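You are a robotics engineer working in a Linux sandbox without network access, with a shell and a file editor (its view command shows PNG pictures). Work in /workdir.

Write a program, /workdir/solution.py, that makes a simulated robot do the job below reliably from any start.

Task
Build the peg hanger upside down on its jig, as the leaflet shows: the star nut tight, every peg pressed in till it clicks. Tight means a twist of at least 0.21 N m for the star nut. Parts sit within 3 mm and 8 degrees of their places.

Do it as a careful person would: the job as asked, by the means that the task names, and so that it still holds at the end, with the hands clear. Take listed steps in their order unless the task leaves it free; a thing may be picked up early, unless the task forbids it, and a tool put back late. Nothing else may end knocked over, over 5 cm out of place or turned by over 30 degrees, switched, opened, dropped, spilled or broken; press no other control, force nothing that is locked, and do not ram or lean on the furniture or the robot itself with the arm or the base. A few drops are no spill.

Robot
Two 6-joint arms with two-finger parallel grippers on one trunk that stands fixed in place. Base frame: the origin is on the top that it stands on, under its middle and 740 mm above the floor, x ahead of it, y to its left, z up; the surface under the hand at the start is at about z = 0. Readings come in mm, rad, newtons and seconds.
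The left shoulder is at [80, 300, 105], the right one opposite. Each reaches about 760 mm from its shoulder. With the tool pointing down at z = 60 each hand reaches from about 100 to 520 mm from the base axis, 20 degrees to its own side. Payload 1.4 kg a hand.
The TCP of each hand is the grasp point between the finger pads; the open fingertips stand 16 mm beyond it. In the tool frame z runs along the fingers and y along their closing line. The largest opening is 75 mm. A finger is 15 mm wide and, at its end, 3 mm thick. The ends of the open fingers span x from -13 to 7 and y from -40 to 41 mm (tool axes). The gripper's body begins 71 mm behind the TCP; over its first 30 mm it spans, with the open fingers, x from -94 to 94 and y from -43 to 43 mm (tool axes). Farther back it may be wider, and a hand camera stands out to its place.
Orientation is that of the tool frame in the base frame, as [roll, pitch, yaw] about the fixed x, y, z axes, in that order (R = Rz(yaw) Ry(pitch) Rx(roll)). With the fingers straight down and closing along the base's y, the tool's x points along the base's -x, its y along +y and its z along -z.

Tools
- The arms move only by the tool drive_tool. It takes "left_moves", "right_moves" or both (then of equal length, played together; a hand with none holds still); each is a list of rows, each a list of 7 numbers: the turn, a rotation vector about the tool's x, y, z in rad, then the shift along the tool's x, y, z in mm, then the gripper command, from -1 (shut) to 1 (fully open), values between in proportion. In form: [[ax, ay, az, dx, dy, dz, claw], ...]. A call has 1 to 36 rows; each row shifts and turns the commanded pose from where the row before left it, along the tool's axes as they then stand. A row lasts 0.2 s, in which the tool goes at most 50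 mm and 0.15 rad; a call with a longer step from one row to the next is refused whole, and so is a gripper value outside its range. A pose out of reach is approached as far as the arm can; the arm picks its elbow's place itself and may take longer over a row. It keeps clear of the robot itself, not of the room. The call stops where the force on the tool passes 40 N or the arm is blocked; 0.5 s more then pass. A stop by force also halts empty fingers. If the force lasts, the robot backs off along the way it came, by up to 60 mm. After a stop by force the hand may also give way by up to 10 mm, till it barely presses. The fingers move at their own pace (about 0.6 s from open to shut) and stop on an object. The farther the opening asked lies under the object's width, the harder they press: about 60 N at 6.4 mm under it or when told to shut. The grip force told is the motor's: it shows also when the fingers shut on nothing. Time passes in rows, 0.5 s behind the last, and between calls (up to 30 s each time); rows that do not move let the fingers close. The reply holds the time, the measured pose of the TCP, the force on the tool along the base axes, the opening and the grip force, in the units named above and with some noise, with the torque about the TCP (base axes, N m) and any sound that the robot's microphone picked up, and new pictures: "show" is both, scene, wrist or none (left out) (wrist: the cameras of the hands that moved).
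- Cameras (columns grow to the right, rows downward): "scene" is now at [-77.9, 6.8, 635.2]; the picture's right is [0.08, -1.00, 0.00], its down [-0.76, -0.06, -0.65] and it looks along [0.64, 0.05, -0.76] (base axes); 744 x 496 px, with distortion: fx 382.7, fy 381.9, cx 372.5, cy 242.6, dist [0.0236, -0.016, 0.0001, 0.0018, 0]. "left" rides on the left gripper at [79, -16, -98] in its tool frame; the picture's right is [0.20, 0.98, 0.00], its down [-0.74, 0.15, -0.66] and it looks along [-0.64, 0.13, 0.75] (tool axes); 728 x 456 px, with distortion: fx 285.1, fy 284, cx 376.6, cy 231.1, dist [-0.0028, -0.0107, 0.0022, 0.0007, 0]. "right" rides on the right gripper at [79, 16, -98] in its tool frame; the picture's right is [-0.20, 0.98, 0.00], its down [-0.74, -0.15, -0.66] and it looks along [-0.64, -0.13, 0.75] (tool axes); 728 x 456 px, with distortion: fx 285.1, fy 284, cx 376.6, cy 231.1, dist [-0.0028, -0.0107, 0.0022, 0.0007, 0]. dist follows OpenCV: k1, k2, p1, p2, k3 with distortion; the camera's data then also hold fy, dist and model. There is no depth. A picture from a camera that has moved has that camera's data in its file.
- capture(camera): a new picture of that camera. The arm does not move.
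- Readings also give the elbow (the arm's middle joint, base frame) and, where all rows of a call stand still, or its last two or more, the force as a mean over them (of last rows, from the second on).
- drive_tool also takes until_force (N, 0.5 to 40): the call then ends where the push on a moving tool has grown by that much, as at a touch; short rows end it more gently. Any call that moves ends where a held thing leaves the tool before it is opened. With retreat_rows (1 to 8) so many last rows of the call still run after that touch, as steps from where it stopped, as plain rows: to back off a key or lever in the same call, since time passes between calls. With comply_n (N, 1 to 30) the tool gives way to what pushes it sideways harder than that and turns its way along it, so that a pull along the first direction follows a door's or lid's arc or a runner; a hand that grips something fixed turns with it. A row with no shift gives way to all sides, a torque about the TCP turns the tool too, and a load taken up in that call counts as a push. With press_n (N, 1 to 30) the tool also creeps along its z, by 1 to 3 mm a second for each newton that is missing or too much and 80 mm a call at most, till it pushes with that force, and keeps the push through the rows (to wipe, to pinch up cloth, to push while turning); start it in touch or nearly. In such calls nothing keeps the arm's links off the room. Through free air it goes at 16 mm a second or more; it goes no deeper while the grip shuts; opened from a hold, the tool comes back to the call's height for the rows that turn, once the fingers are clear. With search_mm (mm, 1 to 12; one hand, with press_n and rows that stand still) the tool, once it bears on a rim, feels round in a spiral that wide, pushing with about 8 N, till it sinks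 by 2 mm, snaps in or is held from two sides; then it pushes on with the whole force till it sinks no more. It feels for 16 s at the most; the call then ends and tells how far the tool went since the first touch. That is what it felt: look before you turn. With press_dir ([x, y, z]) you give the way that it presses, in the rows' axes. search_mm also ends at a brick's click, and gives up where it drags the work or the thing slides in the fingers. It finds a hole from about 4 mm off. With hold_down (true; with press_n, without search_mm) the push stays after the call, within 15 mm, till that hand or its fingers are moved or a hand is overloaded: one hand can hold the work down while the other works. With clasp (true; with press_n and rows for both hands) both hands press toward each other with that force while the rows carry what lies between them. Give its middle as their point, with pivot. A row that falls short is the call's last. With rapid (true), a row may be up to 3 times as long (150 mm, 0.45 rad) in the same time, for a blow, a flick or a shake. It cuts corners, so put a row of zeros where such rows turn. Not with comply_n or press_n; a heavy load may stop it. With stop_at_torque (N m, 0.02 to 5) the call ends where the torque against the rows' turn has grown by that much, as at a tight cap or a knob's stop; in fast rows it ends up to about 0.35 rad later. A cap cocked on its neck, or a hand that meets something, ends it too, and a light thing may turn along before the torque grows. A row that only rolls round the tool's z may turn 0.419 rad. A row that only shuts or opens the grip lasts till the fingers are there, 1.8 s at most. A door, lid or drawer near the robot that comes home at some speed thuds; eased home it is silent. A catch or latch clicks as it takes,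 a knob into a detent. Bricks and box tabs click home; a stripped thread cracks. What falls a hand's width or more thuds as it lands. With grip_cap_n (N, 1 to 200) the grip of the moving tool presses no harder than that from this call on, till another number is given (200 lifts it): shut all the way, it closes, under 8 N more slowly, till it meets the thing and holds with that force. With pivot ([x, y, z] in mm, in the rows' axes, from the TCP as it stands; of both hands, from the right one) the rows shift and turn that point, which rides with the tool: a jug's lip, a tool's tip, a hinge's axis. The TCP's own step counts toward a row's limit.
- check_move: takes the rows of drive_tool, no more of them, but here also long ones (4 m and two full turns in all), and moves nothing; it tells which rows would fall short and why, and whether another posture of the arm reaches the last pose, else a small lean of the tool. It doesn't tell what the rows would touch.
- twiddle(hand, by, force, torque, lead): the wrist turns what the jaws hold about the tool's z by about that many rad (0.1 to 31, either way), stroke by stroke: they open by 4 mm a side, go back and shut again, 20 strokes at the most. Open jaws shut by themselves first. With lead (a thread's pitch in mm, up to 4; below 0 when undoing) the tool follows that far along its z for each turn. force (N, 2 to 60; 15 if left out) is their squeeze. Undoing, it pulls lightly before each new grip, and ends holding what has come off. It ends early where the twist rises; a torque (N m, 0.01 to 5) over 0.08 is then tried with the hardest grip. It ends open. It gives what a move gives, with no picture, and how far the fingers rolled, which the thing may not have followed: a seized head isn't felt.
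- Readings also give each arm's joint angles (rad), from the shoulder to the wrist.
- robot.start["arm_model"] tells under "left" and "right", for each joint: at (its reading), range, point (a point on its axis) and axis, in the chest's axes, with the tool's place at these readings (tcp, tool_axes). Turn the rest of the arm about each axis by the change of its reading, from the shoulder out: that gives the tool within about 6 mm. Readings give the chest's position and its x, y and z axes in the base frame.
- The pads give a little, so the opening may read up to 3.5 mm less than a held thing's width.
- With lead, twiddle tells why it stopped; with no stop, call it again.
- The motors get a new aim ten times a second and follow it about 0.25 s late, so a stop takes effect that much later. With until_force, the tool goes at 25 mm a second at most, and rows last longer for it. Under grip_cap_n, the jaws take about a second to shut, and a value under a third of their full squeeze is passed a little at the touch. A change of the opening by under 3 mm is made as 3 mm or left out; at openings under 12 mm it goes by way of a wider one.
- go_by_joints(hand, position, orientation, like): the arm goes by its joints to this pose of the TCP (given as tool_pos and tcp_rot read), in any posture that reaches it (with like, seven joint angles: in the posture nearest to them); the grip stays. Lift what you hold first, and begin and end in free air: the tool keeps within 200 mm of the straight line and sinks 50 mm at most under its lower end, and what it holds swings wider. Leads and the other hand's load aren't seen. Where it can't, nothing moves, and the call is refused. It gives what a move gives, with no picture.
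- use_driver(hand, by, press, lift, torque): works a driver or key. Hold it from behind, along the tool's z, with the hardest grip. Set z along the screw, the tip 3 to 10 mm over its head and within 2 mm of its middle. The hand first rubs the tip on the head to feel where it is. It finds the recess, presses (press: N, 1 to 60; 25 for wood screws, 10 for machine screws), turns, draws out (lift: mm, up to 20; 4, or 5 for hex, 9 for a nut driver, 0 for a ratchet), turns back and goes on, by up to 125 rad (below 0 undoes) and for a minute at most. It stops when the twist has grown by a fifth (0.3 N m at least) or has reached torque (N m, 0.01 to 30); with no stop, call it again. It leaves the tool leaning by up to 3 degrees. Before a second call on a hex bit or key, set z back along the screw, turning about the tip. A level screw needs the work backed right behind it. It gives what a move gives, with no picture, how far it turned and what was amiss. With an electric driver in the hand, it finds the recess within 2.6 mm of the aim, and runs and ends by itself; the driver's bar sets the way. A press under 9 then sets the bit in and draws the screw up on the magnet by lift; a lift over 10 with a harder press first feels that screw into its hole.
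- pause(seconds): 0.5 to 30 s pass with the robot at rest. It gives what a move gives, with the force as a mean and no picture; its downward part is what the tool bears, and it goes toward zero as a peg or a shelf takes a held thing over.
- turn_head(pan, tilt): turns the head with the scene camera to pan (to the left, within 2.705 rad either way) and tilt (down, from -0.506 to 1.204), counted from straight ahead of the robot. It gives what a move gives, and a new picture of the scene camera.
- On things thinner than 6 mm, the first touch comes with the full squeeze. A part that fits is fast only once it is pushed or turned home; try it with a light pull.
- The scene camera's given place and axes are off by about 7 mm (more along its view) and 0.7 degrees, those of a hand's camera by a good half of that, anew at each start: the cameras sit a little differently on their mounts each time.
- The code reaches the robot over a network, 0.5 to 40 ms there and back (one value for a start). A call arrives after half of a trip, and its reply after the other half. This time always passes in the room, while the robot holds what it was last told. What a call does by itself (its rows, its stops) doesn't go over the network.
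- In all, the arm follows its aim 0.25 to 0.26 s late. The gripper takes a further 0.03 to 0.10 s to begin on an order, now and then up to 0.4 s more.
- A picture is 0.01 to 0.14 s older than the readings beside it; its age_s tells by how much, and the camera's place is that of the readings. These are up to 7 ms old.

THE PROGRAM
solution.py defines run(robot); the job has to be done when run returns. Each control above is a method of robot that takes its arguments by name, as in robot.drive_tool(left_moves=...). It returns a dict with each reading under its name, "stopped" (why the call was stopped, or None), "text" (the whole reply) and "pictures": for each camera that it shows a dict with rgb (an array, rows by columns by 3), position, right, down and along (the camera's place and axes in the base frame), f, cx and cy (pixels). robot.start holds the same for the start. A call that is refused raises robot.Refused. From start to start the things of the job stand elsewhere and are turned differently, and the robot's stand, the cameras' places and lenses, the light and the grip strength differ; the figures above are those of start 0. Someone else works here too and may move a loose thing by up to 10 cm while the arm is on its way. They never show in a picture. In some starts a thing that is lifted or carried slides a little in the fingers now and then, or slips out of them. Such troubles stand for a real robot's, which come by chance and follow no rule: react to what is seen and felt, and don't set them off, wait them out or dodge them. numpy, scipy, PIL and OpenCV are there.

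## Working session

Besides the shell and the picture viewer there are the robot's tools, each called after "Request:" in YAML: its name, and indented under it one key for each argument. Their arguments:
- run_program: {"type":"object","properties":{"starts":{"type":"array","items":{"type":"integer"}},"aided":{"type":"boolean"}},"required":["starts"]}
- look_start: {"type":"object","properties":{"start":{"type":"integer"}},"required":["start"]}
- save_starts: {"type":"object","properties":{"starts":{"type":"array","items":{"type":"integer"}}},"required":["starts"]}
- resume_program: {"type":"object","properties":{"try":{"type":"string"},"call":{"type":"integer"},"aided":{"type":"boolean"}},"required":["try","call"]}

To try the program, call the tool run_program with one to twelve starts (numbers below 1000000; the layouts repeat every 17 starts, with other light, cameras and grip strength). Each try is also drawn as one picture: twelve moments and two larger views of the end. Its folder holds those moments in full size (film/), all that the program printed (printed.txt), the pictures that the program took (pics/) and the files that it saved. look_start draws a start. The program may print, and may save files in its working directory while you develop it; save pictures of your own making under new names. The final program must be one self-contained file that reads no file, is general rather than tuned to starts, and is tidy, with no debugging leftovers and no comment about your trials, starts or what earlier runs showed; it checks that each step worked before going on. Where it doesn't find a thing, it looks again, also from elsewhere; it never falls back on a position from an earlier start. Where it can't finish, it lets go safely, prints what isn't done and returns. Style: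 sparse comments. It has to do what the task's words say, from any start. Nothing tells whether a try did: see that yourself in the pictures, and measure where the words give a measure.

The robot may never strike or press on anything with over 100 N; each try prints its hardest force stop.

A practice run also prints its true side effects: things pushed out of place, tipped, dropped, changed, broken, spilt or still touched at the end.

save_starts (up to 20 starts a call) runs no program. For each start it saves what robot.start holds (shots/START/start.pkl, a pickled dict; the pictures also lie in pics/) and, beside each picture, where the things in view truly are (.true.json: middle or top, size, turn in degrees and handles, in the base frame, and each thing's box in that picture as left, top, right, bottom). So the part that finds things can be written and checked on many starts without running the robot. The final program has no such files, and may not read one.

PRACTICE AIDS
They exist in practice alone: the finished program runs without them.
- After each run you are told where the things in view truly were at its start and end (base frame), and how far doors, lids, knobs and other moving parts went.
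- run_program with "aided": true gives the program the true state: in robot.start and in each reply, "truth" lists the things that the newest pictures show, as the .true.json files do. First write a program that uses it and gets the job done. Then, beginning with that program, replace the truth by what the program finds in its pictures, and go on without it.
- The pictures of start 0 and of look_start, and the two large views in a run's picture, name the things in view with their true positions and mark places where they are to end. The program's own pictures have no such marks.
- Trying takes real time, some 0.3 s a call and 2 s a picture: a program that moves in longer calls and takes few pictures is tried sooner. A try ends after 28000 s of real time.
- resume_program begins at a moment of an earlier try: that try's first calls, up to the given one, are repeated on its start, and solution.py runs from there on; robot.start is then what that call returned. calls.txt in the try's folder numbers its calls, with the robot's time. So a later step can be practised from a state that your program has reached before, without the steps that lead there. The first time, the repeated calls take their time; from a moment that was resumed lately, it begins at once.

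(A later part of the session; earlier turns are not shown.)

```bash
cd /workdir && cat src/b_shapes.py
```

```text
# ---------------------------------------------------------------- shapes of the parts

def ring(r, count, centre=(0, 0)):
    a = np.arange(count) * 2 * np.pi / count
    return np.c_[r * np.cos(a), r * np.sin(a)] + centre


def rounded(x0, x1, y0, y1, r, count=4):
    a = np.linspace(0, np.pi / 2, count + 1)
    corners = ((x1 - r, y1 - r), (x0 + r, y1 - r), (x0 + r, y0 + r), (x1 - r, y0 + r))
    return np.vstack([np.c_[np.cos(a + k * np.pi / 2), np.sin(a + k * np.pi / 2)] * r + c for k, c in enumerate(corners)])


def oblong(x0, x1, y0, y1):
    return np.array([[x1, y1], [x0, y1], [x0, y0], [x1, y0]], float)


def at_level(outline, z):
    return np.c_[outline, np.full(len(outline), z)]


class Shape:
    """Points along the edges of a part, and the convex solids that hide what lies behind them."""
    PLANES = 18

    def __init__(self, colour, spacing=1.5):
        self.colour, self.step = colour, spacing
        self.rows, self.hulls, self.blocks = [], [], []

    def edge(self, a, b, n1, n2, T, weight=1., inner=0):
        length = norm(b - a)
        count = max(1, round(length / self.step + 0.013))
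        if weight > 0:
            smooth = np.dot(n1, n2) > 0.85
            rest = np.r_[T[:3, :3] @ (b - a) / length, T[:3, :3] @ n1, T[:3, :3] @ n2, smooth, length / count, weight, inner]
            s = (np.arange(count)[:, None] + 0.5) / count
            self.rows.append(np.c_[apply(T, a + s * (b - a)), np.tile(rest, (count, 1))])

    def solid(self, corners, T=np.eye(4)):
        self.hulls.append(apply(T, corners))

    def loft(self, loops, T=np.eye(4), foot=1., top=1., weight=1.):
        """Edges of a closed skin over anticlockwise loops of points, from the lowest up."""
        loops = np.array(loops)
        ahead = np.roll(loops, -1, 1)
        sides = unit(np.cross(ahead[1:] - loops[:-1], loops[1:] - ahead[:-1]))
        faces = np.concatenate([np.broadcast_to(-UP, sides[:1].shape), sides, np.broadcast_to(UP, sides[:1].shape)])
        for k, i in itertools.product(range(len(loops)), range(loops.shape[1])):
            part = foot if k == 0 else top if k == len(loops) - 1 else 1
            self.edge(loops[k, i], ahead[k, i], faces[k, i], faces[k + 1, i], T, weight * part)
            if k:
                self.edge(loops[k - 1, i], loops[k, i], sides[k - 1, i - 1], sides[k - 1, i], T, weight)

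    def prism(self, outline, z0, z1, T=np.eye(4), solid=None, **weights):
        self.loft([at_level(outline, z0), at_level(outline, z1)], T, **weights)
        solid = outline if solid is None else solid
        if len(solid):
            self.solid(np.vstack([at_level(solid, z0), at_level(solid, z1)]), T)

    def lathe(self, profile, centre=(0, 0), T=np.eye(4), **weights):
        """A round body from (radius, z) pairs."""
        wide = max(r for r, _ in profile)
        count = 24 if wide < 14 else 96
        self.loft([at_level(ring(r * (1 + 3.3 / count ** 2), count, centre), z) for r, z in profile], T, **weights)
        (r0, z0), (r1, z1) = profile[0], profile[-1]
        z1 -= (wide - r1) / 2
        self.solid(np.vstack([at_level(ring(wide, 16, centre), z) for z in (z0 + (wide - r0) / 2, z1)]), T)

    def hole(self, r, z, centre=(0, 0), T=np.eye(4), weight=1.):
        rim = at_level(ring(r * 1.008, 20, centre), z)
        for a, b in zip(rim, np.roll(rim, -1, 0)):
            self.edge(a, b, UP, unit(np.r_[centre, z] - (a + b) / 2), T, weight, inner=1)

    def block(self, x0, x1, half, z0, z1, corner=0., T=np.eye(4)):
        """A box with rounded upright edges that the arms have to keep clear of."""
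        self.blocks.append((T @ pose(((x0 + x1) / 2, 0, (z0 + z1) / 2)), ((x1 - x0) / 2, half, (z1 - z0) / 2, corner)))

    def post(self, r, z0, z1, x=0., T=np.eye(4)):
        self.block(x - r, x + r, r, z0, z1, r, T)

    def done(self, balls=()):
        self.balls = np.array(balls, float).reshape(-1, 4)
        self.corners = np.vstack(self.hulls)
        self.middle = (self.corners.min(0) + self.corners.max(0)) / 2
        rows = np.vstack(self.rows)
        self.points, self.tangents, self.normal1, self.normal2 = (rows[:, k:k + 3] for k in (0, 3, 6, 9))
        self.smooth, self.spacing, self.weight, self.inner = rows[:, 12] > 0, rows[:, 13], rows[:, 14], rows[:, 15]
        self.rank = np.arange(len(rows)) * 0.618034 % 1
        planes = []
        for corners in self.hulls:
            eq = np.unique(ConvexHull(corners).equations.round(6), axis=0)
            planes.append(np.resize(eq, (self.PLANES, 4)) + [0, 0, 0, 0.2])
        centres = np.array([(c.min(0) + c.max(0)) / 2 for c in self.hulls])
        self.solids = np.array(planes), centres, np.array([norm(c - m).max() for c, m in zip(self.hulls, centres)])
        return self


JIG_Z, PLATE_Z, STUD_Z, PIN_AT, PIN_HEIGHT = 88.2, 93., 139.3, 27., 12.1
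BAR_TOP, SOCKET_TOP, SOCKET_AT = 13.4, 17.6, {'yellow': 63.1, 'red': 123.2}
DISC_TOP, NUT_TOP, STEM = 17.8, 32.7, 10.
BAR_SEAT, DISC_SEAT, NUT_SEAT, PITCH = 93.8, 107.5, 125.1, 1.25
PEG_HEIGHT = {'yellow': 65.3, 'red': 48.7, 'green': 57.4}
PEG_WIDTH = {'yellow': 13.7, 'red': 11.75, 'green': 13.7}
STEM_RADIUS = {'yellow': 2.95, 'red': 2.2, 'green': 3.7}
STAND_TOP = 15.
STAND_HOLES = np.array(list(itertools.product((-52, 0, 52), (-52, 0, 52), [STAND_TOP])))
QUARTERS = [upright(0, 0, 0, k * np.pi / 2) for k in range(4)]


def hub_shape():
    s = Shape('teal')
    s.lathe([(43.75, PLATE_Z - 4.6), (43.75, PLATE_Z)], foot=.3)
    s.lathe([(3.7, PLATE_Z), (3.7, STUD_Z - 1.2), (2.7, STUD_Z)], foot=.3)
    s.post(44, JIG_Z, PLATE_Z)
    s.post(4, PLATE_Z, STUD_Z)
    for T in QUARTERS:
        top = PLATE_Z + PIN_HEIGHT
        s.lathe([(2.8, PLATE_Z), (2.8, top - 1), (2, top)], (PIN_AT, 0), T, foot=.5)
        for y0, y1 in ((9.35, 12), (-12, -9.35)):
            s.prism(oblong(31.85, 41.05, y0, y1), PLATE_Z, PLATE_Z + 8.3, T, foot=.5)
        s.post(3, PLATE_Z, top, PIN_AT, T)
        s.block(32, 41, 12, PLATE_Z, PLATE_Z + 8.3, T=T)
    return s.done()


def jig_shape():
    s, askew = Shape('wood', 3), upright(0, 0, 0, np.pi / 4)
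    outline = np.vstack([apply(askew @ T, [[130.4, -102.3, 0], [130.4, 102.3, 0]])[:, :2] for T in QUARTERS])
    s.prism(outline, JIG_Z - 14, JIG_Z, foot=.3, weight=.5)
    s.block(-131, 131, 131, 0, JIG_Z, 40, askew)
    for T in QUARTERS:
        s.prism(oblong(65.25, 159.9, -13.65, 13.65), JIG_Z, PLATE_Z - .15, T, foot=.3, weight=.5)
        s.block(65, 160, 14, JIG_Z, PLATE_Z, T=T)
    return s.done()


def bar_shape():
    s = Shape('white')
    s.prism(rounded(-11.15, 135, -8, 8, 4.4, 3), 0, BAR_TOP, foot=.5)
    s.hole(3.5, BAR_TOP, weight=2)
    for colour, x in SOCKET_AT.items():
        s.lathe([(7.85, BAR_TOP), (7.85, SOCKET_TOP)], (x, 0), foot=.3)
        s.hole(STEM_RADIUS[colour] + .45, SOCKET_TOP, (x, 0), weight=2)
    s.block(-11, 135, 8, 0, SOCKET_TOP, 4)
    return s.done([(x, 0, 8, 10) for x in np.linspace(-3, 127, 12)])


def disc_shape():
    s = Shape('teal')
    s.lathe([(40, 0), (40, 4.6)], foot=.5)
    s.lathe([(13, 4.6), (13, DISC_TOP)], foot=.5)
    s.hole(4.45, DISC_TOP, weight=2)
    s.post(40, 0, 5)
    s.post(13, 5, DISC_TOP)
    return s.done([(x, y, 3, 6) for x, y in np.vstack([ring(35, 18), ring(22, 10)])] + [(0, 0, 9, 12)])


def nut_shape():
    s = Shape('white', 1.2)
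    star = 16.78 + np.cos(np.arange(72) * np.pi / 6)[:, None]
    s.loft([at_level(ring(1, 72) * (star - cut), z) for cut, z in ((0, 0), (0, 19.1), (1, 20.1))], foot=.5)
    s.solid(np.vstack([at_level(ring(17.2, 6), z) for z in (0, 19.8)]))
    s.lathe([(8.95, 20.1), (8.95, NUT_TOP)], foot=.3)
    s.hole(4.15, NUT_TOP, weight=2)
    s.post(18, 0, 20.3)
    s.post(9, 20.3, NUT_TOP)
    return s.done([(x, y, 9, 11) for x, y in ring(9, 6)] + [(0, 0, 25, 10)])


def peg_shape(colour):
    """The origin is under the flange; x stands square on the two flat faces."""
    s, height, half, r = Shape(colour, 1.2), PEG_HEIGHT[colour], PEG_WIDTH[colour] / 2, STEM_RADIUS[colour]
    side = [(y, 4.1 + k * (height - 4.1)) for y, k in ((8.8, 0), (7.5, .48), (6.2, .69), (2.35, 1))]
    other = [(-y, z) for y, z in side[::-1]]
    crotch = 4.1 + .49 * (height - 4.1)
    outline = side + [(0, height - 2.7)] + other + [(-5.4, 4.1), (-1.7, crotch), (1.7, crotch), (5.4, 4.1)]
    solid = side[:3] + [(2.4, height - 2.7), (-2.4, height - 2.7)] + other[1:]
    s.prism(np.array(outline), -half, half, pose(R=np.roll(np.eye(3), 1, 0)), np.array(solid))
    s.lathe([(7.25, 0), (7.25, 5.2)], foot=.5)
    s.lathe([(r - .7, -STEM), (r, .8 - STEM), (r, 0)], top=0, weight=2)
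    s.block(-7, 7, 9, 0, .7 * height)
    s.block(-7, 7, 5, .7 * height, height)
    return s.done([(0, 0, z, 9) for z in np.linspace(7, height - 7, 5)] + [(0, 0, 3 - STEM, 3)])


def stand_shape():
    s = Shape('wood', 3)
    s.prism(rounded(-78, 78, -78, 78, 4.8, 3), 0, STAND_TOP, foot=.3, weight=.5)
    for hole in STAND_HOLES:
        s.hole(3.3, STAND_TOP, hole[:2], weight=2)
    s.block(-78, 78, 78, 0, STAND_TOP)
    return s.done()


SHEET = pose(R=ry(25 * DEG))


def leaflet_shape():
    """The origin is the middle of the sheet's foot; it leans back along x."""
    s = Shape('white', 4)
    s.prism(oblong(0, 3, -210, 210), 0, 297, SHEET, weight=.5)
    s.block(-5, 40, 215, 0, 302, T=SHEET)
    s.block(60, 200, 215, 0, 100)
    return s.done()


def finger_shape(side):
    s = Shape('dark', 2)
    levels = ((-38, -54.1, 4.85, 2.4, 18.3), (-12.9, -31.2, 5, 1.1, 7.7), (13.5, -7, 5.1, -.3, 2.9))
    loops = [at_level(oblong(x0, x1, *sorted((side * y0, side * y1))), z) for z, x0, x1, y0, y1 in levels]
    s.loft(loops, foot=0)
    root = [(x, side * y, z) for x in (-90, 6) for y in (3, 27) for z in (-60, -80)]
    for corners in (np.vstack(loops[1:]), np.vstack(loops[:2]), np.vstack([loops[0], root])):
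        s.solid(corners)
    return s.done()


SHAPES = dict(hub=hub_shape(), jig=jig_shape(), bar=bar_shape(), disc=disc_shape(), nut=nut_shape(),
              stand=stand_shape(), leaflet=leaflet_shape(), **{c: peg_shape(c) for c in PEG_HEIGHT})
FINGERS = {side: finger_shape(side) for side in (1, -1)}


def resting_on_table(kind, R):
    return pose(-UP * (SHAPES[kind].corners @ R[2]).min(), R)


def rests_of(kind):
    """The ways in which a part can lie on a level surface."""
    turns = dict(bar=[rx(k * np.pi / 2) for k in range(4)], disc=[rx(0), rx(np.pi)],
                 nut=[rx(0), rx(np.pi), ry(90 * DEG) @ rz(30 * DEG)]).get(kind, [ry(91 * DEG), rx(-92.6 * DEG)])
    return [resting_on_table(kind, R) for R in turns]
```

```bash
cd /workdir && sed -n 120,319p src/d_arm.py
```

```text
        k = self.FIRST[hand]
        J[:, k:k + 18] = own @ jacobian(hand, q, camera[:3, 3]) @ self.slopes(hand, q)
        J[:, 48:] = -own @ np.array([np.eye(6)[0], np.eye(6)[1], np.r_[np.cross(UP, camera[:3, 3] - centre), UP]]).T
        return J

    def spread(self, J):
        return J @ self.P @ J.T + np.diag([.15] * 3 + [.03 * DEG] * 3) ** 2

    def learn(self, J, change, cov):
        """Takes in a fit that began with the spread of J, moved the camera by change and left it cov.
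        Returns the level shift (x, y, yaw) that is due for the things on the table."""
        before = self.spread(J)
        gain = self.P @ J.T @ np.linalg.inv(before)
        self.x += gain @ change
        self.P -= gain @ (before - cov) @ gain.T
        shift, self.x[48:] = self.x[48:].copy(), 0
        return shift


# ---------------------------------------------------------------- moving an arm

class Trouble(Exception):
    """A step did not go as planned."""


def read_pose(reply, hand):
    return pose(reply[hand + '_tool_pos'], Rotation.from_euler('xyz', reply[hand + '_tcp_rot']).as_matrix())


def fell_short(reply):
    return bool(reply['stopped']) or 'out of reach' in reply['text']


class Arm:
    """Moves one arm. Joint angles and poses are the true ones, as far as the calibration knows them."""
    WIDEST, MOST_LEAD = 75., np.array([4, 4, 5, .03, .03, .03])

    def __init__(self, link, calibration, hand):
        self.link, self.calibration, self.hand = link, calibration, hand
        self.aim = self.wanted = self.reading
        self.claw = 2 * min(self.gap / self.WIDEST, 1) - 1
        self.camera_seat = inv(read_pose(link.reply, hand)) @ View(link.reply['pictures'][hand]).T
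        self.held = self.hold = None
        self.cut_short = False

    @property
    def reading(self):
        return inverse(self.hand, read_pose(self.link.reply, self.hand))

    @property
    def q(self):
        return self.reading + self.calibration.joint_errors(self.hand, self.reading)

    @property
    def T(self):
        return self.pose_at(self.reading)

    def pose_at(self, reading):
        return forward(self.hand, reading + self.calibration.joint_errors(self.hand, reading))

    @property
    def gap(self):
        return self.link.reply[self.hand + '_finger_gap']

    @property
    def mount(self):
        return nudged(self.camera_seat, self.calibration.seat(self.hand))

    def as_read(self, q):
        return q - self.calibration.joint_errors(self.hand, q - self.calibration.joint_errors(self.hand, q))

    def room(self, q, gap=None):
        """About how far these joint angles are from a limit, from full stretch, or from folding the arm into itself."""
        k = Calibration.FIRST[self.hand]
        q = q - self.calibration.x[k:k + 6]
        room = joint_room(q)
        return room if room < 0 else min(room, stretch_gap(q) / 100, fold_gap(self.hand, q, gap or self.gap) / 150)

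    def holds_at(self, T):
        """Notes where the held part lies in the tool's axes. The pads lie flat on two faces of a peg."""
        turn = wrap(np.arctan2(T[1, 1], T[1, 0]), np.pi / 2) if self.held.kind in PEG_HEIGHT else 0
        self.hold = T @ upright(0, 0, 0, turn)

    def on_tool(self, gap=None):
        balls = hand_balls(self.hand, self.gap if gap is None else gap)
        return balls if self.held is None else np.vstack([balls, moved_balls(self.hold, self.held.shape.balls)])

    def balls(self):
        return np.vstack([arm_balls(self.hand, self.q, self.on_tool()), upper_arm_balls(self.hand, self.q)])

    def fingers(self):
        return [Body(FINGERS[side], inv(self.mount) @ pose((0, side * self.gap / 2, 0)), held=True) for side in FINGERS]

    def play(self, aims, **options):
        """Commands the joint readings in aims, one a row."""
        reply = self.link.reply
        for first in range(0, len(aims), 36):
            poses, rows = [forward(self.hand, self.aim)], []
            for q in aims[first:first + 36]:
                step = offset(poses[-1], forward(self.hand, q))
                step[:3] = step[:3].round(1)  # the robot takes shifts in tenths of a mm
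                poses.append(nudged(poses[-1], step))
                rows.append([*np.roll(step, 3).tolist(), self.claw])
            reply = self.link.call('drive_tool', **{self.hand + '_moves': rows}, **options)
            short = re.search(r'out of reach\D*(\d+)', reply['text'])
            self.aim = self.wanted = self.reading if reply['stopped'] else inverse(self.hand, poses[int(short[1]) if short else -1])
            if fell_short(reply):
                self.cut_short = True
                break
        if self.held and ('left the tool' in reply['text'] or self.gap < 5):
            part, self.held = self.held, None
            part.T, part.state, part.fell = self.T @ self.hold, 'lost', True
            raise Trouble(f'the {name_of(part.kind)} slipped out of the {self.hand} hand')
        return reply

    def rows_to(self, path, step):
        """Rows of at most step mm along a path of joint readings."""
        aims, last = [], self.aim
        for q in path:
            between = [forward(self.hand, last + k * (q - last)) for k in np.linspace(0, 1, 7)]
            moves = np.array([offset(A, B) for A, B in zip(between, between[1:])])
            count = int(6 * max(norm(moves[:, :3]).max() / step, norm(moves[:, 3:]).max() / min(.13, step / 120))) + 1
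            aims += [last + (q - last) * (k + 1) / count for k in range(count)]
            last = q
        return aims

    def follow(self, path, step=35., **options):
        if any(q is None or joint_room(self.as_read(q)) < 0.003 for q in path):
            raise Trouble(f'out of the {self.hand} arm\'s reach')
        reply = self.play(self.rows_to(map(self.as_read, path), step), **options)
        if fell_short(reply):
            raise Trouble(f'the {self.hand} arm was stopped on its way')
        return reply

    def straight(self, goal):
        start = self.T
        count = int(norm(goal[:3, 3] - start[:3, 3]) / 12) + 1
        return [inverse(self.hand, pose(start[:3, 3] + (goal - start)[:3, 3] * k, blend(start, goal, k)[:3, :3]))
                for k in np.arange(1, count + 1) / count]

    def slide(self, goal, step=12., **options):
        return self.follow(self.straight(goal), step, **options)

    def track(self, goal, gain=.6, upward=1.):
        """A small step to a goal. The command leads by more, the more the steps before fell short."""
        wanted, aimed, now = (forward(self.hand, q) for q in (self.wanted, self.aim, self.reading))
        lead = apart(wanted, aimed) + gain * apart(now, wanted) * [1, 1, upward, 1, 1, 1]
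        lead = np.clip(lead, -self.MOST_LEAD, self.MOST_LEAD)
        reply = self.follow([inverse(self.hand, pose(goal[:3, 3] + lead[:3], rotmat(lead[3:]) @ goal[:3, :3]))], 8)
        self.wanted = self.as_read(inverse(self.hand, goal))
        return reply

    def settle(self, goal, tolerance, point=(0, 0, 0), tries=6):
        """Steps till the point (tool axes) lies within tolerance of its goal; half of a miss in height counts."""
        for _ in range(tries):
            if norm((apply(self.T, point) - apply(goal, point)) * [1, 1, .5]) < tolerance:
                return True
            self.track(goal, .8)
        return False

    def open(self, gap):
        self.claw = float(np.clip(2 * gap / self.WIDEST - 1, -1, 1))
        return self.play([self.aim])

    def shut(self, force=200):
        self.claw = -1.
        return self.play([self.aim] * 2, grip_cap_n=force)

    def sync(self):
        """After a stop the robot's command is not known exactly; this sets it to where the hand is."""
        reading, reply = self.reading, self.link.reply
        self.link.call('go_by_joints', hand=self.hand, position=reply[self.hand + '_tool_pos'], orientation=reply[self.hand + '_tcp_rot'])
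        self.aim, self.wanted, self.cut_short = reading, reading, False

    def lifted(self, q, z, inward=0.):
        """Joint angles with the TCP raised to z and drawn in; it leans and moves outward as far as that takes."""
        T, least = forward(self.hand, q), min(0.05, self.room(q) - 1e-6)
        out, rise = unit((T[:3, 3] - BASE[self.hand]) * [1, 1, 0]), max(z - T[2, 3], 0)
        for slope, pitch in itertools.product((0, .3, .6), np.arange(0, 70, 2) * DEG):
            point = T[:3, 3] + UP * rise + out * (slope * rise - inward)
            higher = inverse(self.hand, pose(point, rotmat(np.cross(out, UP) * pitch) @ T[:3, :3]))
            if self.room(higher) > least:
                return higher
        return None


class Link:
    """The robot, and its newest readings."""

    def __init__(self, robot):
        self.robot, self.reply = robot, robot.start

    def call(self, tool, **arguments):
        try:
            reply = getattr(self.robot, tool)(**arguments)
        except self.robot.Refused as refusal:
            raise Trouble(f'{tool} was refused: {refusal}') from refusal
        if 'left_tool_pos' in reply:
            self.reply = reply
        return reply
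```

```bash
cd /workdir && cat dev/replay.py && cat dev/trace.py && cat dev/bars.py && ls runs | tail -30 && ls runs/replay | head
```

```text
# replay.py run feel_in-outcomes   : replays a run's pictures through its own solution.py
import sys,os,glob,json,pickle
RUN=sys.argv[1]; OUT=list(sys.argv[2]); os.makedirs('/workdir/runs/replay',exist_ok=True); os.chdir('/workdir/runs/replay')
exec(open(f'/workdir/runs/{RUN}/solution.py').read().split('# ======== development')[0]); exec(open('/workdir/dev/trace.py').read())
class End(BaseException): pass
class Replay:
    class Refused(Exception): pass
    def __init__(s):
        s.start=pickle.load(open(f'/workdir/shots/{RUN.split("start")[1]}/start.pkl','rb')); s.r=dict(s.start); s.T={h:read_pose(s.r,h) for h in HANDS}; s.A=dict(s.T)
        s.seat={h:inv(s.T[h])@View(s.start['pictures'][h]).T for h in HANDS}
        s.files=sorted([f for f in glob.glob(f'/workdir/runs/{RUN}/pics/*.png') if '/000_' not in f],key=lambda f:int(f.split('/')[-1].split('_')[0])); s.width=15
    def reply(s,**k):
        s.r=dict(s.r,text='',stopped=None,**k)
        for h in HANDS: s.r[h+'_tool_pos']=s.T[h][:3,3].tolist(); s.r[h+'_tcp_rot']=Rotation.from_matrix(s.T[h][:3,:3]).as_euler('xyz').tolist()
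        return s.r
    def drive_tool(s,**k):
        for h in HANDS:
            for row in k.get(h+'_moves',()):
                s.T[h]=s.A[h]=nudged(s.A[h],np.r_[row[3:6],row[:3]])
                s.r[h+'_finger_gap']=s.width if row[6]<=-1 and 'grip_cap_n' in k else s.r[h+'_finger_gap'] if row[6]<=-1 else (row[6]+1)/2*75
        return s.reply()
    def pause(s,**k): return s.reply()
    def go_by_joints(s,**k): return s.reply()
    def turn_head(s,**k): return s.capture('scene')
    def capture(s,camera):
        if not s.files: raise End('no more')
        f=s.files.pop(0)
        if camera not in f: raise End(f'wanted {camera}, have {f}')
        p=json.load(open(f[:-3]+'json')); p['rgb']=cv2.imread(f)[...,::-1]; d=''
        if camera in HANDS:
            T=View(p).T@inv(s.seat[camera]); d=round(norm((T-s.T[camera])[:3,3])); s.T[camera]=T
        say('PIC',f.split('/')[-1],d)
        return s.reply(pictures={camera:p})
def _feel(s,arm,T):
    ok=OUT.pop(0)=='1'; arm.track(s.tool_for(arm,T,0 if ok else 12)); return 0 if ok else 12
Job.feel_in=_feel
def _state(s,r,arm,*a,**k):
    k=Calibration.FIRST[arm.hand]; x=s.calibration.x
    say('   CAL',arm.hand[0],x[k:k+6]*57.3,x[k+18:k+24]*[1,1,1,57,57,57],'jig',s.jig[:2,3],round(yaw_of(s.jig)*57.3,1),'hub',s.hub[:2,3],round(yaw_of(s.hub)*57.3,1))
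_wrap(Bench,'look',after=_state)
job=Job(Replay())
try:
    if len(sys.argv)>3: exec(open(sys.argv[3]).read())
    job.build()
except End as e: print(e)
pickle.dump(LOOKS,open('looks.pkl','wb'))


# ======== development harness (not part of the final program) ========
import pickle, time, os, traceback
np.set_printoptions(suppress=True, linewidth=200, precision=1, floatmode='fixed')
LOG = open('trace.txt', 'w'); LOOKS = []; CALLS = []; T0 = time.time(); NCALL = [0]
def say(*a):
    print(f'[{NCALL[0]}]', *a, file=LOG, flush=True)
def _wrap(cls, name, before=None, after=None):
    f = getattr(cls, name)
    def g(self, *a, **k):
        if before: before(self, *a, **k)
        r = f(self, *a, **k)
        if after: after(self, r, *a, **k)
        return r
    setattr(cls, name, g)
_call = Link.call
def _traced(self, tool, **kw):
    r = _call(self, tool, **kw); NCALL[0] += 1
    CALLS.append((tool, kw, {k: v for k, v in r.items() if k != 'pictures'}))
    r.pop('truth', None)
    extra = [l for l in r['text'].split('\n') if l and not re.match(r'(left|right)_|t:|chest|head|(left|right) joints', l)]
    if (extra and tool not in ('capture', 'turn_head')) or r['stopped']: say('   ', tool, r['stopped'], extra)
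    return r
Link.call = _traced
def _after_look(self, r, arm, *a, **k):
    view, bodies = r
    say(f'look#{len(LOOKS)}', arm.hand[0], 'cam', offset(view.expected, view.T) * [1, 1, 1, 57, 57, 57],
        ' '.join(f"{t.kind[:2]}{'*' if b.held else ''}:{b.support:.2f}/{b.seen:.0f}" for t, b in bodies.items() if b.seen > 8))
    if arm.held in bodies:
        b = bodies[arm.held]; M = arm.mount
        A, B = M @ b.expected, M @ b.T
        say('      hold moved (tool axes)', B[:3, 3] - A[:3, 3], rotvec(B[:3, :3] @ A[:3, :3].T) * 57, 'part at', (inv(self.hub) @ arm.T @ arm.hold)[:3, 3], rotvec((inv(self.hub) @ arm.T @ arm.hold)[:3, :3]) * 57.3)
    LOOKS.append(dict(n=NCALL[0], hand=arm.hand, rgb=view.rgb.astype(np.uint8), K=view.K, dist=view.dist, T=view.T, expected=view.expected, spread=view.spread, hidden=np.packbits(view.hidden),
        bodies=[(t.kind, t.state, b.T, b.expected, b.slack, b.held, b.support, b.seen) for t, b in bodies.items()], mount=arm.mount, gap=arm.gap, hub=self.hub))
_wrap(Bench, 'look', after=_after_look)
def _after_settle(self, r, goal, tol, point=(0, 0, 0), *a, **k):
    say('   settle', r, 'miss', apply(self.T, point) - apply(goal, point), 'lag', (self.aim - self.reading) * 1000)
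_wrap(Arm, 'settle', after=_after_settle)
def _after_track(self, r, goal, *a, **k):
    say('      track miss', apart(goal, self.T) * [1, 1, 1, 57, 57, 57], 'lead', apart(forward(self.hand, self.wanted), forward(self.hand, self.aim))[:3], 'F', np.array(r[self.hand + '_force']))
_wrap(Arm, 'track', after=_after_track)
_wrap(Arm, 'shut', after=lambda s, r, *a, **k: say('   . shut', s.gap, r[s.hand + '_grasp_force']))
def _cal(s, r, arm):
    k = Calibration.FIRST[arm.hand]; x = s.calibration.x
    say('calibrated', arm.hand, x[k:k + 6] * 57.3, x[k + 18:k + 24] * [1, 1, 1, 57, 57, 57], 'hub', s.hub[:2, 3], round(yaw_of(s.hub) * 57.3, 1))
_wrap(Bench, 'calibrate', after=_cal)
def _where(t): return f'{t.kind}{t.T[:3, 3].round().astype(int).tolist()}{yaw_of(t.T) * 57.3:.0f}' + (f'/tilt{tilt_of(t.T) * 57.3:.0f}' if tilt_of(t.T) > .05 else '')
_wrap(Bench, 'survey', after=lambda s, r: say('survey', *[_where(t) + '?' * (t.state == 'lost') for t in s.things]))
_wrap(Job, 'pick', before=lambda s, arm, part, g: say('PICK', arm.hand, _where(part), 'lean', round(g.lean * 57.3), 'w', g.width, 'at', g.T[:3, 3], 'heading', round(yaw_of(pose(R=g.T[:3, :3] @ FLIP)) * 57.3), f'real {time.time() - T0:.0f}'))
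for _n in ('seek', 'make_way', 'drag', 'straighten'):
    _wrap(Job, _n, before=lambda s, part, *a, _n=_n: say(_n.upper(), _where(part), 'fell' * bool(part.fell)), after=lambda s, r, part, *a, _n=_n: say(_n, 'ends', r, _where(part)))
_wrap(Job, 'inspect', after=lambda s, r, part: say('   . inspect', r, _where(part)))
_wrap(Job, 'follow_stand', after=lambda s, r, v: say('follow_stand', r, _where(s.all('stand')[0])))
_wrap(Job, 'put_down', before=lambda s, arm, T: say('PUT DOWN', T[:3, 3], round(yaw_of(T) * 57.3), round(tilt_of(T) * 57.3)))
_wrap(Job, 'feel_in', after=lambda s, r, arm, T: say('   feel_in left', round(r, 1)))
_wrap(Spanner, 'stroke', after=lambda s, r, push: say('   . stroke', r, 'h', round(s.height, 1), 'twist', s.twist(s.job.link.reply), 'push', push))
_wrap(Spanner, '__init__', after=lambda s, r, job: say('SPANNER', s.arm.hand, round(s.lean * 57.3), round(s.first * 57.3), round(s.last * 57.3), 'h', round(s.height, 1)))
_wrap(Spanner, 'screw', after=lambda s, r, h: assembly(s.job, f'screwed {r} {s.height:.1f}'))
_wrap(Job, 'square', before=lambda s, arm: assembly(s, f'to square {s.askew() * 57.3:.2f}'), after=lambda s, r, arm: assembly(s, f'squared {s.askew() * 57.3:.2f}'))
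_wrap(Job, 'look_over', after=lambda s, r: assembly(s, f'looked over {s.askew() * 57.3:.2f}'))
_init = Trouble.__init__
def _trouble(self, *a): say('TROUBLE', *a); _init(self, *a)
Trouble.__init__ = _trouble
def _pack(job, v):
    if isinstance(v, Thing): return {'$thing': job.things.index(v)}
    if isinstance(v, Arm): return {'$arm': job.arms.index(v)}
    if isinstance(v, (list, tuple)): return type(v)(_pack(job, x) for x in v)
    return v
def _unpack(job, v):
    if isinstance(v, dict) and '$thing' in v: return job.things[v['$thing']]
    if isinstance(v, dict) and '$arm' in v: return job.arms[v['$arm']]
    if isinstance(v, (list, tuple)): return type(v)(_unpack(job, x) for x in v)
    return v
def checkpoint(job, name):
    P = lambda o, *but: {k: _pack(job, v) for k, v in vars(o).items() if k not in but}
    state = dict(things=[P(t, 'shape') for t in job.things], cal=vars(job.calibration), arms=[P(a, 'link', 'calibration') for a in job.arms], n=NCALL[0],
        rest=P(job, 'things', 'arms', 'link', 'calibration'), reply={k: v for k, v in job.link.reply.items() if k != 'pictures'})
    pickle.dump(state, open(f'cp_{NCALL[0]:04d}_{name}.pkl', 'wb'))
def restore(robot, path, pause=True):
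    state = pickle.load(open('/workdir/runs/' + path, 'rb'))
    class Fake: start = {**state['reply'], 'pictures': pickle.load(open('/workdir/shots/0/start.pkl', 'rb'))['pictures']}
    job = Job(Fake); job.link.robot = robot
    job.things = [Thing(d['kind'], d['T']) for d in state['things']]
    for o, d in [*zip(job.things, state['things']), *zip(job.arms, state['arms']), (job, state['rest'])]:
        vars(o).update({k: _unpack(job, v) for k, v in d.items()})
    vars(job.calibration).update(state['cal'])
    NCALL[0] = state['n']
    return job
def _before_advance(job):
    holder = any(a.held for a in job.arms)
    checkpoint(job, job.left_to_do()[0] + '_held' * holder)
_wrap(Job, 'advance', before=_before_advance)
_advance = Job.advance
def _logged(job):
    try:
        _advance(job)
    except Trouble:
        raise
    except Exception:
        say('BUG', traceback.format_exc()); print('BUG', traceback.format_exc()[-500:]); raise
Job.advance = _logged
def assembly(job, label=''):
    J = job.jig
    say('   ASSEMBLY', label, ' '.join(f"{t.kind[:2]}{(inv(J) @ t.T)[:3, 3] if t.kind not in PEG_HEIGHT else ''}{wrap(yaw_of(inv(J) @ t.T), np.pi / 2 if t.kind != 'nut' else np.pi / 3) * 57.3:.1f}" for t in job.things if t.state == 'placed'))
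_wrap(Job, 'confirm', after=lambda s, r, arm, part, seat: say('   seated', part.kind, offset(seat, part.T) * [1, 1, 1, 57, 57, 57]))
_wrap(Job, 'finish', after=lambda s, r: (assembly(s, 'end'), checkpoint(s, 'end')) if s.things else None)
def _tipoff(job, arm, T): return apply(arm.T, tip_of(arm)) - (T[:3, 3] + UP * (ENTRY[arm.held.kind] if arm.held.kind not in PEG_HEIGHT else 0))
_wrap(Job, 'dab', after=lambda s, r, arm, T: say('   . dab off', _tipoff(s, arm, T).round(2).tolist(), 'F', np.array(s.link.reply[arm.hand + '_force'])))
_wrap(Job, 'touch_beside', after=lambda s, r, arm, place, aside: say('   . rim off', _tipoff(s, arm, place()).round(2).tolist()))
_wrap(Job, 'press', after=lambda s, r, arm, T, most: say('   PRESS', r, 'height', round(s.height(arm, T), 1)))
def run(robot):
    try:
        experiment(robot)
    except Exception:
        say(traceback.format_exc()); print(traceback.format_exc()[-1200:])
    finally:
        pickle.dump(LOOKS, open('looks.pkl', 'wb')); pickle.dump(CALLS, open('calls.pkl', 'wb')); say(f'real {time.time() - T0:.0f}')
def whole(job):
    try:
        job.build()
    finally:
        job.finish()
_left = Job.left_to_do
Job.left_to_do = lambda s: [x for x in _left(s) if x in ('bar', 'disc')]
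def experiment(robot):
    whole(Job(robot))
032_start113
032_start114
032_start117
032_start118
032_start87
033_start113
034_start113
035_start118
035_start122
035_start123
035_start125
035_start127
035_start128
035_start87
035_start96
036_start136
036_start137
036_start138
036_start141
036_start143
036_start146
036_start147
036_start148
036_start149
036_start150
036_start151
036_start152
037_start152
038_start152
replay
cp_0000_bar.pkl
cp_0065_bar.pkl
cp_0070_bar.pkl
cp_0076_bar.pkl
cp_0088_bar_held.pkl
cp_0099_bar.pkl
cp_0111_bar_held.pkl
cp_0120_bar_held.pkl
cp_0131_bar.pkl
cp_0143_bar_held.pkl
```

```bash
cd /workdir && sed -n 1,323p src/c_vision.py | sed -n 95,260p
```

```text
# ---------------------------------------------------------------- fitting shapes to edges

def solids_seen(view, bodies):
    """The bodies' convex solids in the camera's axes: planes, centres and radii."""
    parts = []
    for body in bodies:
        C, (planes, centres, radii) = body.in_camera(view), body.shape.solids
        parts.append((planes @ inv(C), apply(C, centres), radii))
    return [np.concatenate(column) for column in zip(*parts)]


def unhidden(solids, X):
    planes, centres, radii = solids
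    free, length = np.ones(len(X), bool), norm(X)
    d = X / length[:, None]
    along = d @ centres.T
    near = (np.sum(centres ** 2, 1) - along ** 2 < radii ** 2) & (along - radii < length[:, None]) & (along + radii > 0)
    i, j = np.nonzero(near)
    if len(i):
        rate = np.einsum('nkc,nc->nk', planes[j, :, :3], d[i])
        t = -planes[j, :, 3] / np.where(np.abs(rate) < 1e-9, 1e-9, rate)
        enter = np.max(np.where(rate < -1e-9, t, 0), 1)
        leave = np.minimum(np.min(np.where(rate >= -1e-9, t, 1e9), 1), length[i])
        free[i[enter < leave]] = False
    return free


class Body:
    """A shape at a pose: in the room, or, if it is held, in the axes of that hand's camera.
    slack holds how far the pose may be off, along and about its own axes."""

    def __init__(self, shape, T, slack=None, held=False):
        self.shape, self.T, self.expected, self.held = shape, T, T, held
        self.slack = None if slack is None else np.array(slack, float)
        self.weight, self.support, self.seen, self.cov = shape.weight, 0., 0., None

    def found(self, least=15):
        return self.seen >= least and self.support > 0.5

    def in_camera(self, view):
        return self.T if self.held else inv(view.T) @ self.T


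def visible_edges(view, body, solids):
    """Indices of the body's edge points that the picture should show, about 3 px apart."""
    e, C = body.shape, body.in_camera(view)
    eye = inv(C)[:3, 3]
    sight = unit(eye - e.points)
    f1, f2 = np.sum(sight * e.normal1, 1), np.sum(sight * e.normal2, 1)
    outline = (f1 > 0) != (f2 > 0)
    narrow = (np.minimum(f1, f2) > 0) & (np.minimum(f1, f2) < 0.1)
    keep = np.where(e.smooth, outline, np.maximum(f1, f2) > 0.03) & ~(narrow & ~e.smooth & (e.inner == 0))
    across = norm(np.cross(sight, e.tangents))
    keep &= (across > 0.3) & (e.rank < across * e.spacing * view.K[0, 0] / norm(eye - e.points) / 3)
    idx = np.nonzero(keep)[0]
    X = apply(C, e.points[idx])
    shown = (X[:, 2] > 15) & view.shows(view.pixels(X))
    idx = idx[shown][unhidden(solids, X[shown])]
    return idx, outline[idx], (e.normal1 + e.normal2)[idx]


def edge_candidates(view, body, solids, reach):
    """For each visible edge point: its pixel, the direction across the edge, and the likely edges on that line."""
    idx, outline, out = visible_edges(view, body, solids)
    if len(idx) < 3:
        return None
    e, C = body.shape, body.in_camera(view)
    X = apply(C, e.points[idx])
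    uv = view.pixels(X)
    along = unit(view.pixels(X + 0.1 * e.tangents[idx] @ C[:3, :3].T) - uv)
    n = along[:, ::-1] * [1, -1]
    rim = e.inner[idx] > 0
    out = np.where(rim[:, None], e.normal2[idx], out)
    n *= np.where(np.sum((view.pixels(X + 0.1 * out @ C[:3, :3].T) - uv) * n, 1) < 0, -1, 1)[:, None]
    steps = np.arange(-reach - 3, reach + 4.)
    line = uv[:, None] + steps[:, None] * n[:, None]
    rgb = sum(sample(view.rgb, line + k * along[:, None]) for k in (-1, 0, 1)) / 3
    slope = (rgb[:, 2:] - rgb[:, :-2]) / 2
    grad = norm(slope)
    mid, low, high = grad[:, 2:-2], grad[:, 1:-3], grad[:, 3:-1]
    where = steps[3:-3] + np.clip(0.5 * (high - low) / np.maximum(2 * mid - low - high, 1e-6), -.5, .5)
    contrast = mid / (norm(rgb[:, 3:-3]) + 40)
    like = (mid >= low) * (mid > high) * contrast ** 2 / (contrast ** 2 + 0.025 ** 2)
    match = sample(view.colour(e.colour), line)
    inside, outside = np.maximum(match[:, :-6], match[:, 1:-5]), match[:, 6:]
    darker = slope[:, 2:-2].sum(-1) < 0
    like *= np.where(rim[:, None], (0.1 + 0.9 * inside) * darker,
                     np.where(outline[:, None], (0.03 + 0.97 * inside) * (1 - 0.6 * outside),
                              (0.1 + 0.9 * inside) * (0.3 + 0.7 * outside) * 0.6))
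    like *= view.shows(line[:, 3:-3], 1)
    best = np.argsort(-like, 1)[:, :4]
    return dict(idx=idx, points=e.points[idx], uv=uv, n=n, weight=body.weight[idx],
                where=np.take_along_axis(where, best, 1), like=np.take_along_axis(like, best, 1))


def edge_pull(view, body, c, sigma):
    """Residuals across the edges, their weights, and their slopes for the body's and the camera's pose."""
    C = body.in_camera(view)
    X = apply(C, c['points'])
    miss = c['where'] - np.sum((view.pixels(X) - c['uv']) * c['n'], 1)[:, None]
    w = c['like'] * np.exp(-0.5 * (miss / sigma) ** 2)
    total = w.sum(1)
    residual = (w * miss).sum(1) / np.maximum(total, 1e-9)
    g = c['n'] * view.K[0, 0] / X[:, 2:]
    g = np.c_[g, -np.sum(g * X[:, :2], 1) / X[:, 2]]
    own = g @ C[:3, :3]
    return residual, total / (total + 0.08), np.c_[own, np.cross(c['points'], own)], -np.c_[g, np.cross(X, g)]


def fit(view, bodies, reaches=(10, 5, 3), blockers=(), steady=False):
    """Moves the camera and the bodies, as far as their slack lets them, till the shapes lie on the picture's edges."""
    loose = [b for b in bodies if b.slack is not None]
    start = [view.T if steady else view.expected] + [b.expected for b in loose]
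    priors = [np.eye(6) * 1e12 if steady else np.linalg.inv(view.spread)]
    priors += [np.diag(b.slack ** -2.) if b.slack.ndim == 1 else np.linalg.inv(b.slack) for b in loose]
    size = 6 * len(start)
    for reach in reaches:
        solids = solids_seen(view, [*bodies, *blockers])
        found = [(b, edge_candidates(view, b, solids, reach)) for b in bodies]
        for sigma in np.geomspace(reach * 0.6, max(reach * 0.2, 0.6), 5):
            H, rhs = np.zeros((size, size)), np.zeros(size)
            for b, c in found:
                if c is None:
                    b.support = b.seen = 0.
                    continue
                residual, w, own, camera = edge_pull(view, b, c, sigma)
                b.seen, b.support = c['weight'].sum(), np.average(w, weights=c['weight'])
                J = np.zeros((len(w), size))
                if not b.held:
                    J[:, :6] = camera
                if b.slack is not None:
                    k = 6 + 6 * loose.index(b)
                    J[:, k:k + 6] = own
                w = w * c['weight'] / (0.5 + sigma) ** 2
                H += J.T @ (J * w[:, None])
                rhs += J.T @ (w * residual)
            for k, thing in enumerate([view] + loose):
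                s = slice(6 * k, 6 * k + 6)
                H[s, s] += priors[k]
                rhs[s] -= priors[k] @ offset(start[k], thing.T)
            cov = np.linalg.inv(H)
            step = cov @ rhs
            for k, thing in list(enumerate([view] + loose))[steady:]:
                thing.T = nudged(thing.T, step[6 * k:6 * k + 6])
                thing.cov = cov[6 * k:6 * k + 6, 6 * k:6 * k + 6]
    return sum(b.support * b.seen for b in bodies)


# ---------------------------------------------------------------- searching a picture

UNSEEN = 0.3


def centre_on_colour(view, body, within=14.):
    """Shifts a body on its level to where its outline best fits a patch of its colour."""
    inside = view.covered_by([body])
    rim = view.covered_by([body], 4) & ~inside
    middle = apply(body.T, body.shape.middle)
    slopes = (view.project(middle + np.eye(3)[:2]) - view.project(middle)).T
    reach = int(np.abs(slopes).max() * within) + 1
    if inside.any() and rim.any() and reach < 60:
        image = np.pad(np.where(view.hidden, UNSEEN, view.colour(body.shape.colour)), reach, constant_values=UNSEEN)
        pattern = inside / inside.sum() - rim / rim.sum()
        best = cv2.minMaxLoc(cv2.matchTemplate(image.astype(np.float32), pattern.astype(np.float32), cv2.TM_CCORR))[3]
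        shift = np.linalg.lstsq(slopes, np.subtract(best, reach), rcond=.05)[0]
```

```bash
cd /workdir && ls runs/*/looks.pkl | wc -l && ls runs/*/looks.pkl | tr '\n' ' ' && du -sh runs && df -h . | tail -1 && cat dev/vu.py | head -40 && sed -n 1,60p src/c_vision.py
```

```text
52
runs/006_start0/looks.pkl runs/007_start0/looks.pkl runs/008_start0/looks.pkl runs/009_start0/looks.pkl runs/010_start0/looks.pkl runs/011_start0/looks.pkl runs/012_start0/looks.pkl runs/013_start0/looks.pkl runs/014_start0/looks.pkl runs/015_start0/looks.pkl runs/016_start0/looks.pkl runs/017_start0/looks.pkl runs/018_start0/looks.pkl runs/019_start0/looks.pkl runs/020_start0/looks.pkl runs/021_start0/looks.pkl runs/023_start16/looks.pkl runs/024_start34/looks.pkl runs/024_start35/looks.pkl runs/024_start36/looks.pkl runs/024_start37/looks.pkl runs/024_start38/looks.pkl runs/024_start39/looks.pkl runs/024_start40/looks.pkl runs/024_start41/looks.pkl runs/024_start42/looks.pkl runs/024_start43/looks.pkl runs/024_start44/looks.pkl runs/024_start45/looks.pkl runs/025_start46/looks.pkl runs/025_start47/looks.pkl runs/025_start48/looks.pkl runs/025_start49/looks.pkl runs/025_start50/looks.pkl runs/026_start0/looks.pkl runs/028_start77/looks.pkl runs/031_start0/looks.pkl runs/031_start1/looks.pkl runs/032_start118/looks.pkl runs/032_start87/looks.pkl runs/033_start113/looks.pkl runs/034_start113/looks.pkl runs/035_start118/looks.pkl runs/035_start122/looks.pkl runs/035_start123/looks.pkl runs/035_start125/looks.pkl runs/035_start127/looks.pkl runs/035_start128/looks.pkl runs/035_start87/looks.pkl runs/035_start96/looks.pkl runs/037_start152/looks.pkl runs/replay/looks.pkl 3.6G	runs
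/dev/vda        252G  5.1G   77G   7% /
import pickle,time,json,sys,glob,os
for f in sorted(glob.glob('/workdir/src/*.py')): exec(compile(open(f).read(),f,'exec'))
np.set_printoptions(suppress=True, linewidth=170, precision=2)
def load(run): return pickle.load(open(f'/workdir/runs/{run}/log.pkl','rb'))
def shot(s): return pickle.load(open(f'/workdir/shots/{s}/start.pkl','rb'))
def truth(s):
    T={}
    for f in glob.glob(f'/workdir/shots/{s}/pics/*.true.json'):
        for t in json.load(open(f))['things']: T[(t['name'],tuple(t['centre']))]=t
    return list(T.values())
def draw(view,bodies,sc=3,box=None,rot=True,blockers=(),gamma=.75):
    im=cv2.resize((255*(view.rgb/255)**gamma).astype(np.uint8)[...,::-1],None,fx=sc,fy=sc,interpolation=cv2.INTER_CUBIC)
    pts=[]
    if len(bodies): solids=solids_seen(view,[*bodies,*blockers])
    for b in bodies:
        idx=visible_edges(view,b,solids)[0]
        uv=view.pixels(apply(b.in_camera(view),b.shape.points[idx])); pts.append(uv)
        for u,v in (uv+.5)*sc-.5: cv2.circle(im,(int(u*16),int(v*16)),14,(255,0,255),-1,cv2.LINE_AA,4)
    if box is not None:
        p=np.vstack([pts[i] for i in box])
        if len(p):
            lo=np.maximum(p.min(0)-15,0)*sc; hi=(p.max(0)+15)*sc
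            im=im[int(lo[1]):int(hi[1]),int(lo[0]):int(hi[0])]
    return im[::-1,::-1].copy() if rot else im
def mont(ims,out,cols,W=None):
    if W: ims=[cv2.resize(i,None,fx=min(W/i.shape[1],W*.75/i.shape[0]),fy=min(W/i.shape[1],W*.75/i.shape[0]),interpolation=cv2.INTER_AREA) for i in ims]
    H=max(i.shape[0] for i in ims); W=max(i.shape[1] for i in ims)
    ims=[cv2.copyMakeBorder(i,0,H-i.shape[0],0,W-i.shape[1],0) for i in ims]
    while len(ims)%cols: ims.append(np.zeros_like(ims[0]))
    cv2.imwrite(out,np.vstack([np.hstack(ims[i:i+cols]) for i in range(0,len(ims),cols)]))
def looks(run): return pickle.load(open(f'/workdir/runs/{run}/looks.pkl','rb'))
def unpack(L):
    v=View.__new__(View); v.rgb=L['rgb'].astype(np.float32); v.K=L['K']; v.dist=L['dist']; v.T=L['T']; v.expected=L['expected']; v.spread=L['spread']
    v.size=np.array(v.rgb.shape[1::-1]); v.hidden=np.unpackbits(L['hidden'])[:v.rgb.shape[0]*v.rgb.shape[1]].reshape(v.rgb.shape[:2])>0; v.maps={}
    B=[]
    for kind,state,T,exp,slack,held,sup,seen in L['bodies']:
        b=Body(SHAPES[kind],T,slack,held); b.expected=exp; b.kind=kind; b.state=state; b.seen=seen; b.support=sup; B.append(b)
    return v,B
def around(v,B,X,half,sc=5,marks=True):
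    u,w=v.project(np.array(X,float)[None])[0]


# ---------------------------------------------------------------- pictures

def ramp(x, zero, one):
    return np.clip((x - zero) / (one - zero), 0, 1)


def colour_match(rgb, colour):
    """How well each colour (last axis, 0 to 255) fits a material, from 0 to 1."""
    hsv = cv2.cvtColor(np.asarray(rgb, np.float32).reshape(1, -1, 3), cv2.COLOR_RGB2HSV).reshape(rgb.shape)
    h, s, v = hsv[..., 0], hsv[..., 1], hsv[..., 2]

    def hue(middle, half, soft):
        return ramp(np.abs(wrap(h - middle, 360)), half + soft, half)
    if colour == 'teal':
        return hue(178, 12, 8) * ramp(s, .3, .5) * ramp(v, 12, 25)
    if colour == 'white':
        return ramp(s, .42, .28) * ramp(v, 45, 80)
    if colour == 'red':
        return hue(0, 12, 7) * ramp(s, .5, .62) * ramp(v, 25, 45)
    if colour == 'yellow':
        return hue(50, 8, 5) * ramp(s, .62, .75) * ramp(v, 30, 55)
    if colour == 'green':
        return hue(125, 28, 15) * ramp(s, .25, .4) * ramp(v, 15, 30)
    if colour == 'wood':
        return hue(27, 13, 10) * ramp(s, .2, .35)
    return ramp(v, 130, 70) * ramp(s * v, 45, 25)


class View:
    """One picture, its lens, and the pose of its camera."""

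    def __init__(self, picture):
        self.rgb = picture['rgb'].astype(np.float32)
        self.K = np.array([[picture['f'], 0, picture['cx']], [0, picture.get('fy', picture['f']), picture['cy']], [0, 0, 1]])
        self.dist = np.array(picture.get('dist', np.zeros(5)), float)
        axes = np.array([picture['right'], picture['down'], picture['along']]).T
        self.expect(pose(picture['position'], Rotation.from_matrix(axes).as_matrix()))
        self.size = np.array(self.rgb.shape[1::-1])
        self.hidden = np.zeros(self.rgb.shape[:2], bool)
        self.maps = {}

    def expect(self, T, spread=None):
        self.T, self.expected, self.spread = T, T, spread

    def colour(self, name):
        if name not in self.maps:
            self.maps[name] = colour_match(cv2.GaussianBlur(self.rgb, (0, 0), 0.7), name).astype(np.float32)
        return self.maps[name]

    def pixels(self, X):
        """Pixels of points given in the camera's axes."""
        z = np.maximum(X[..., 2], 1.)
        x, y = X[..., 0] / z, X[..., 1] / z
        k1, k2, p1, p2, k3 = self.dist
        r2 = np.minimum(x * x + y * y, 3.)
        g = 1 + r2 * (k1 + r2 * (k2 + r2 * k3))
        u = x * g + 2 * p1 * x * y + p2 * (r2 + 2 * x * x)
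        v = y * g + p1 * (r2 + 2 * y * y) + 2 * p2 * x * y
```

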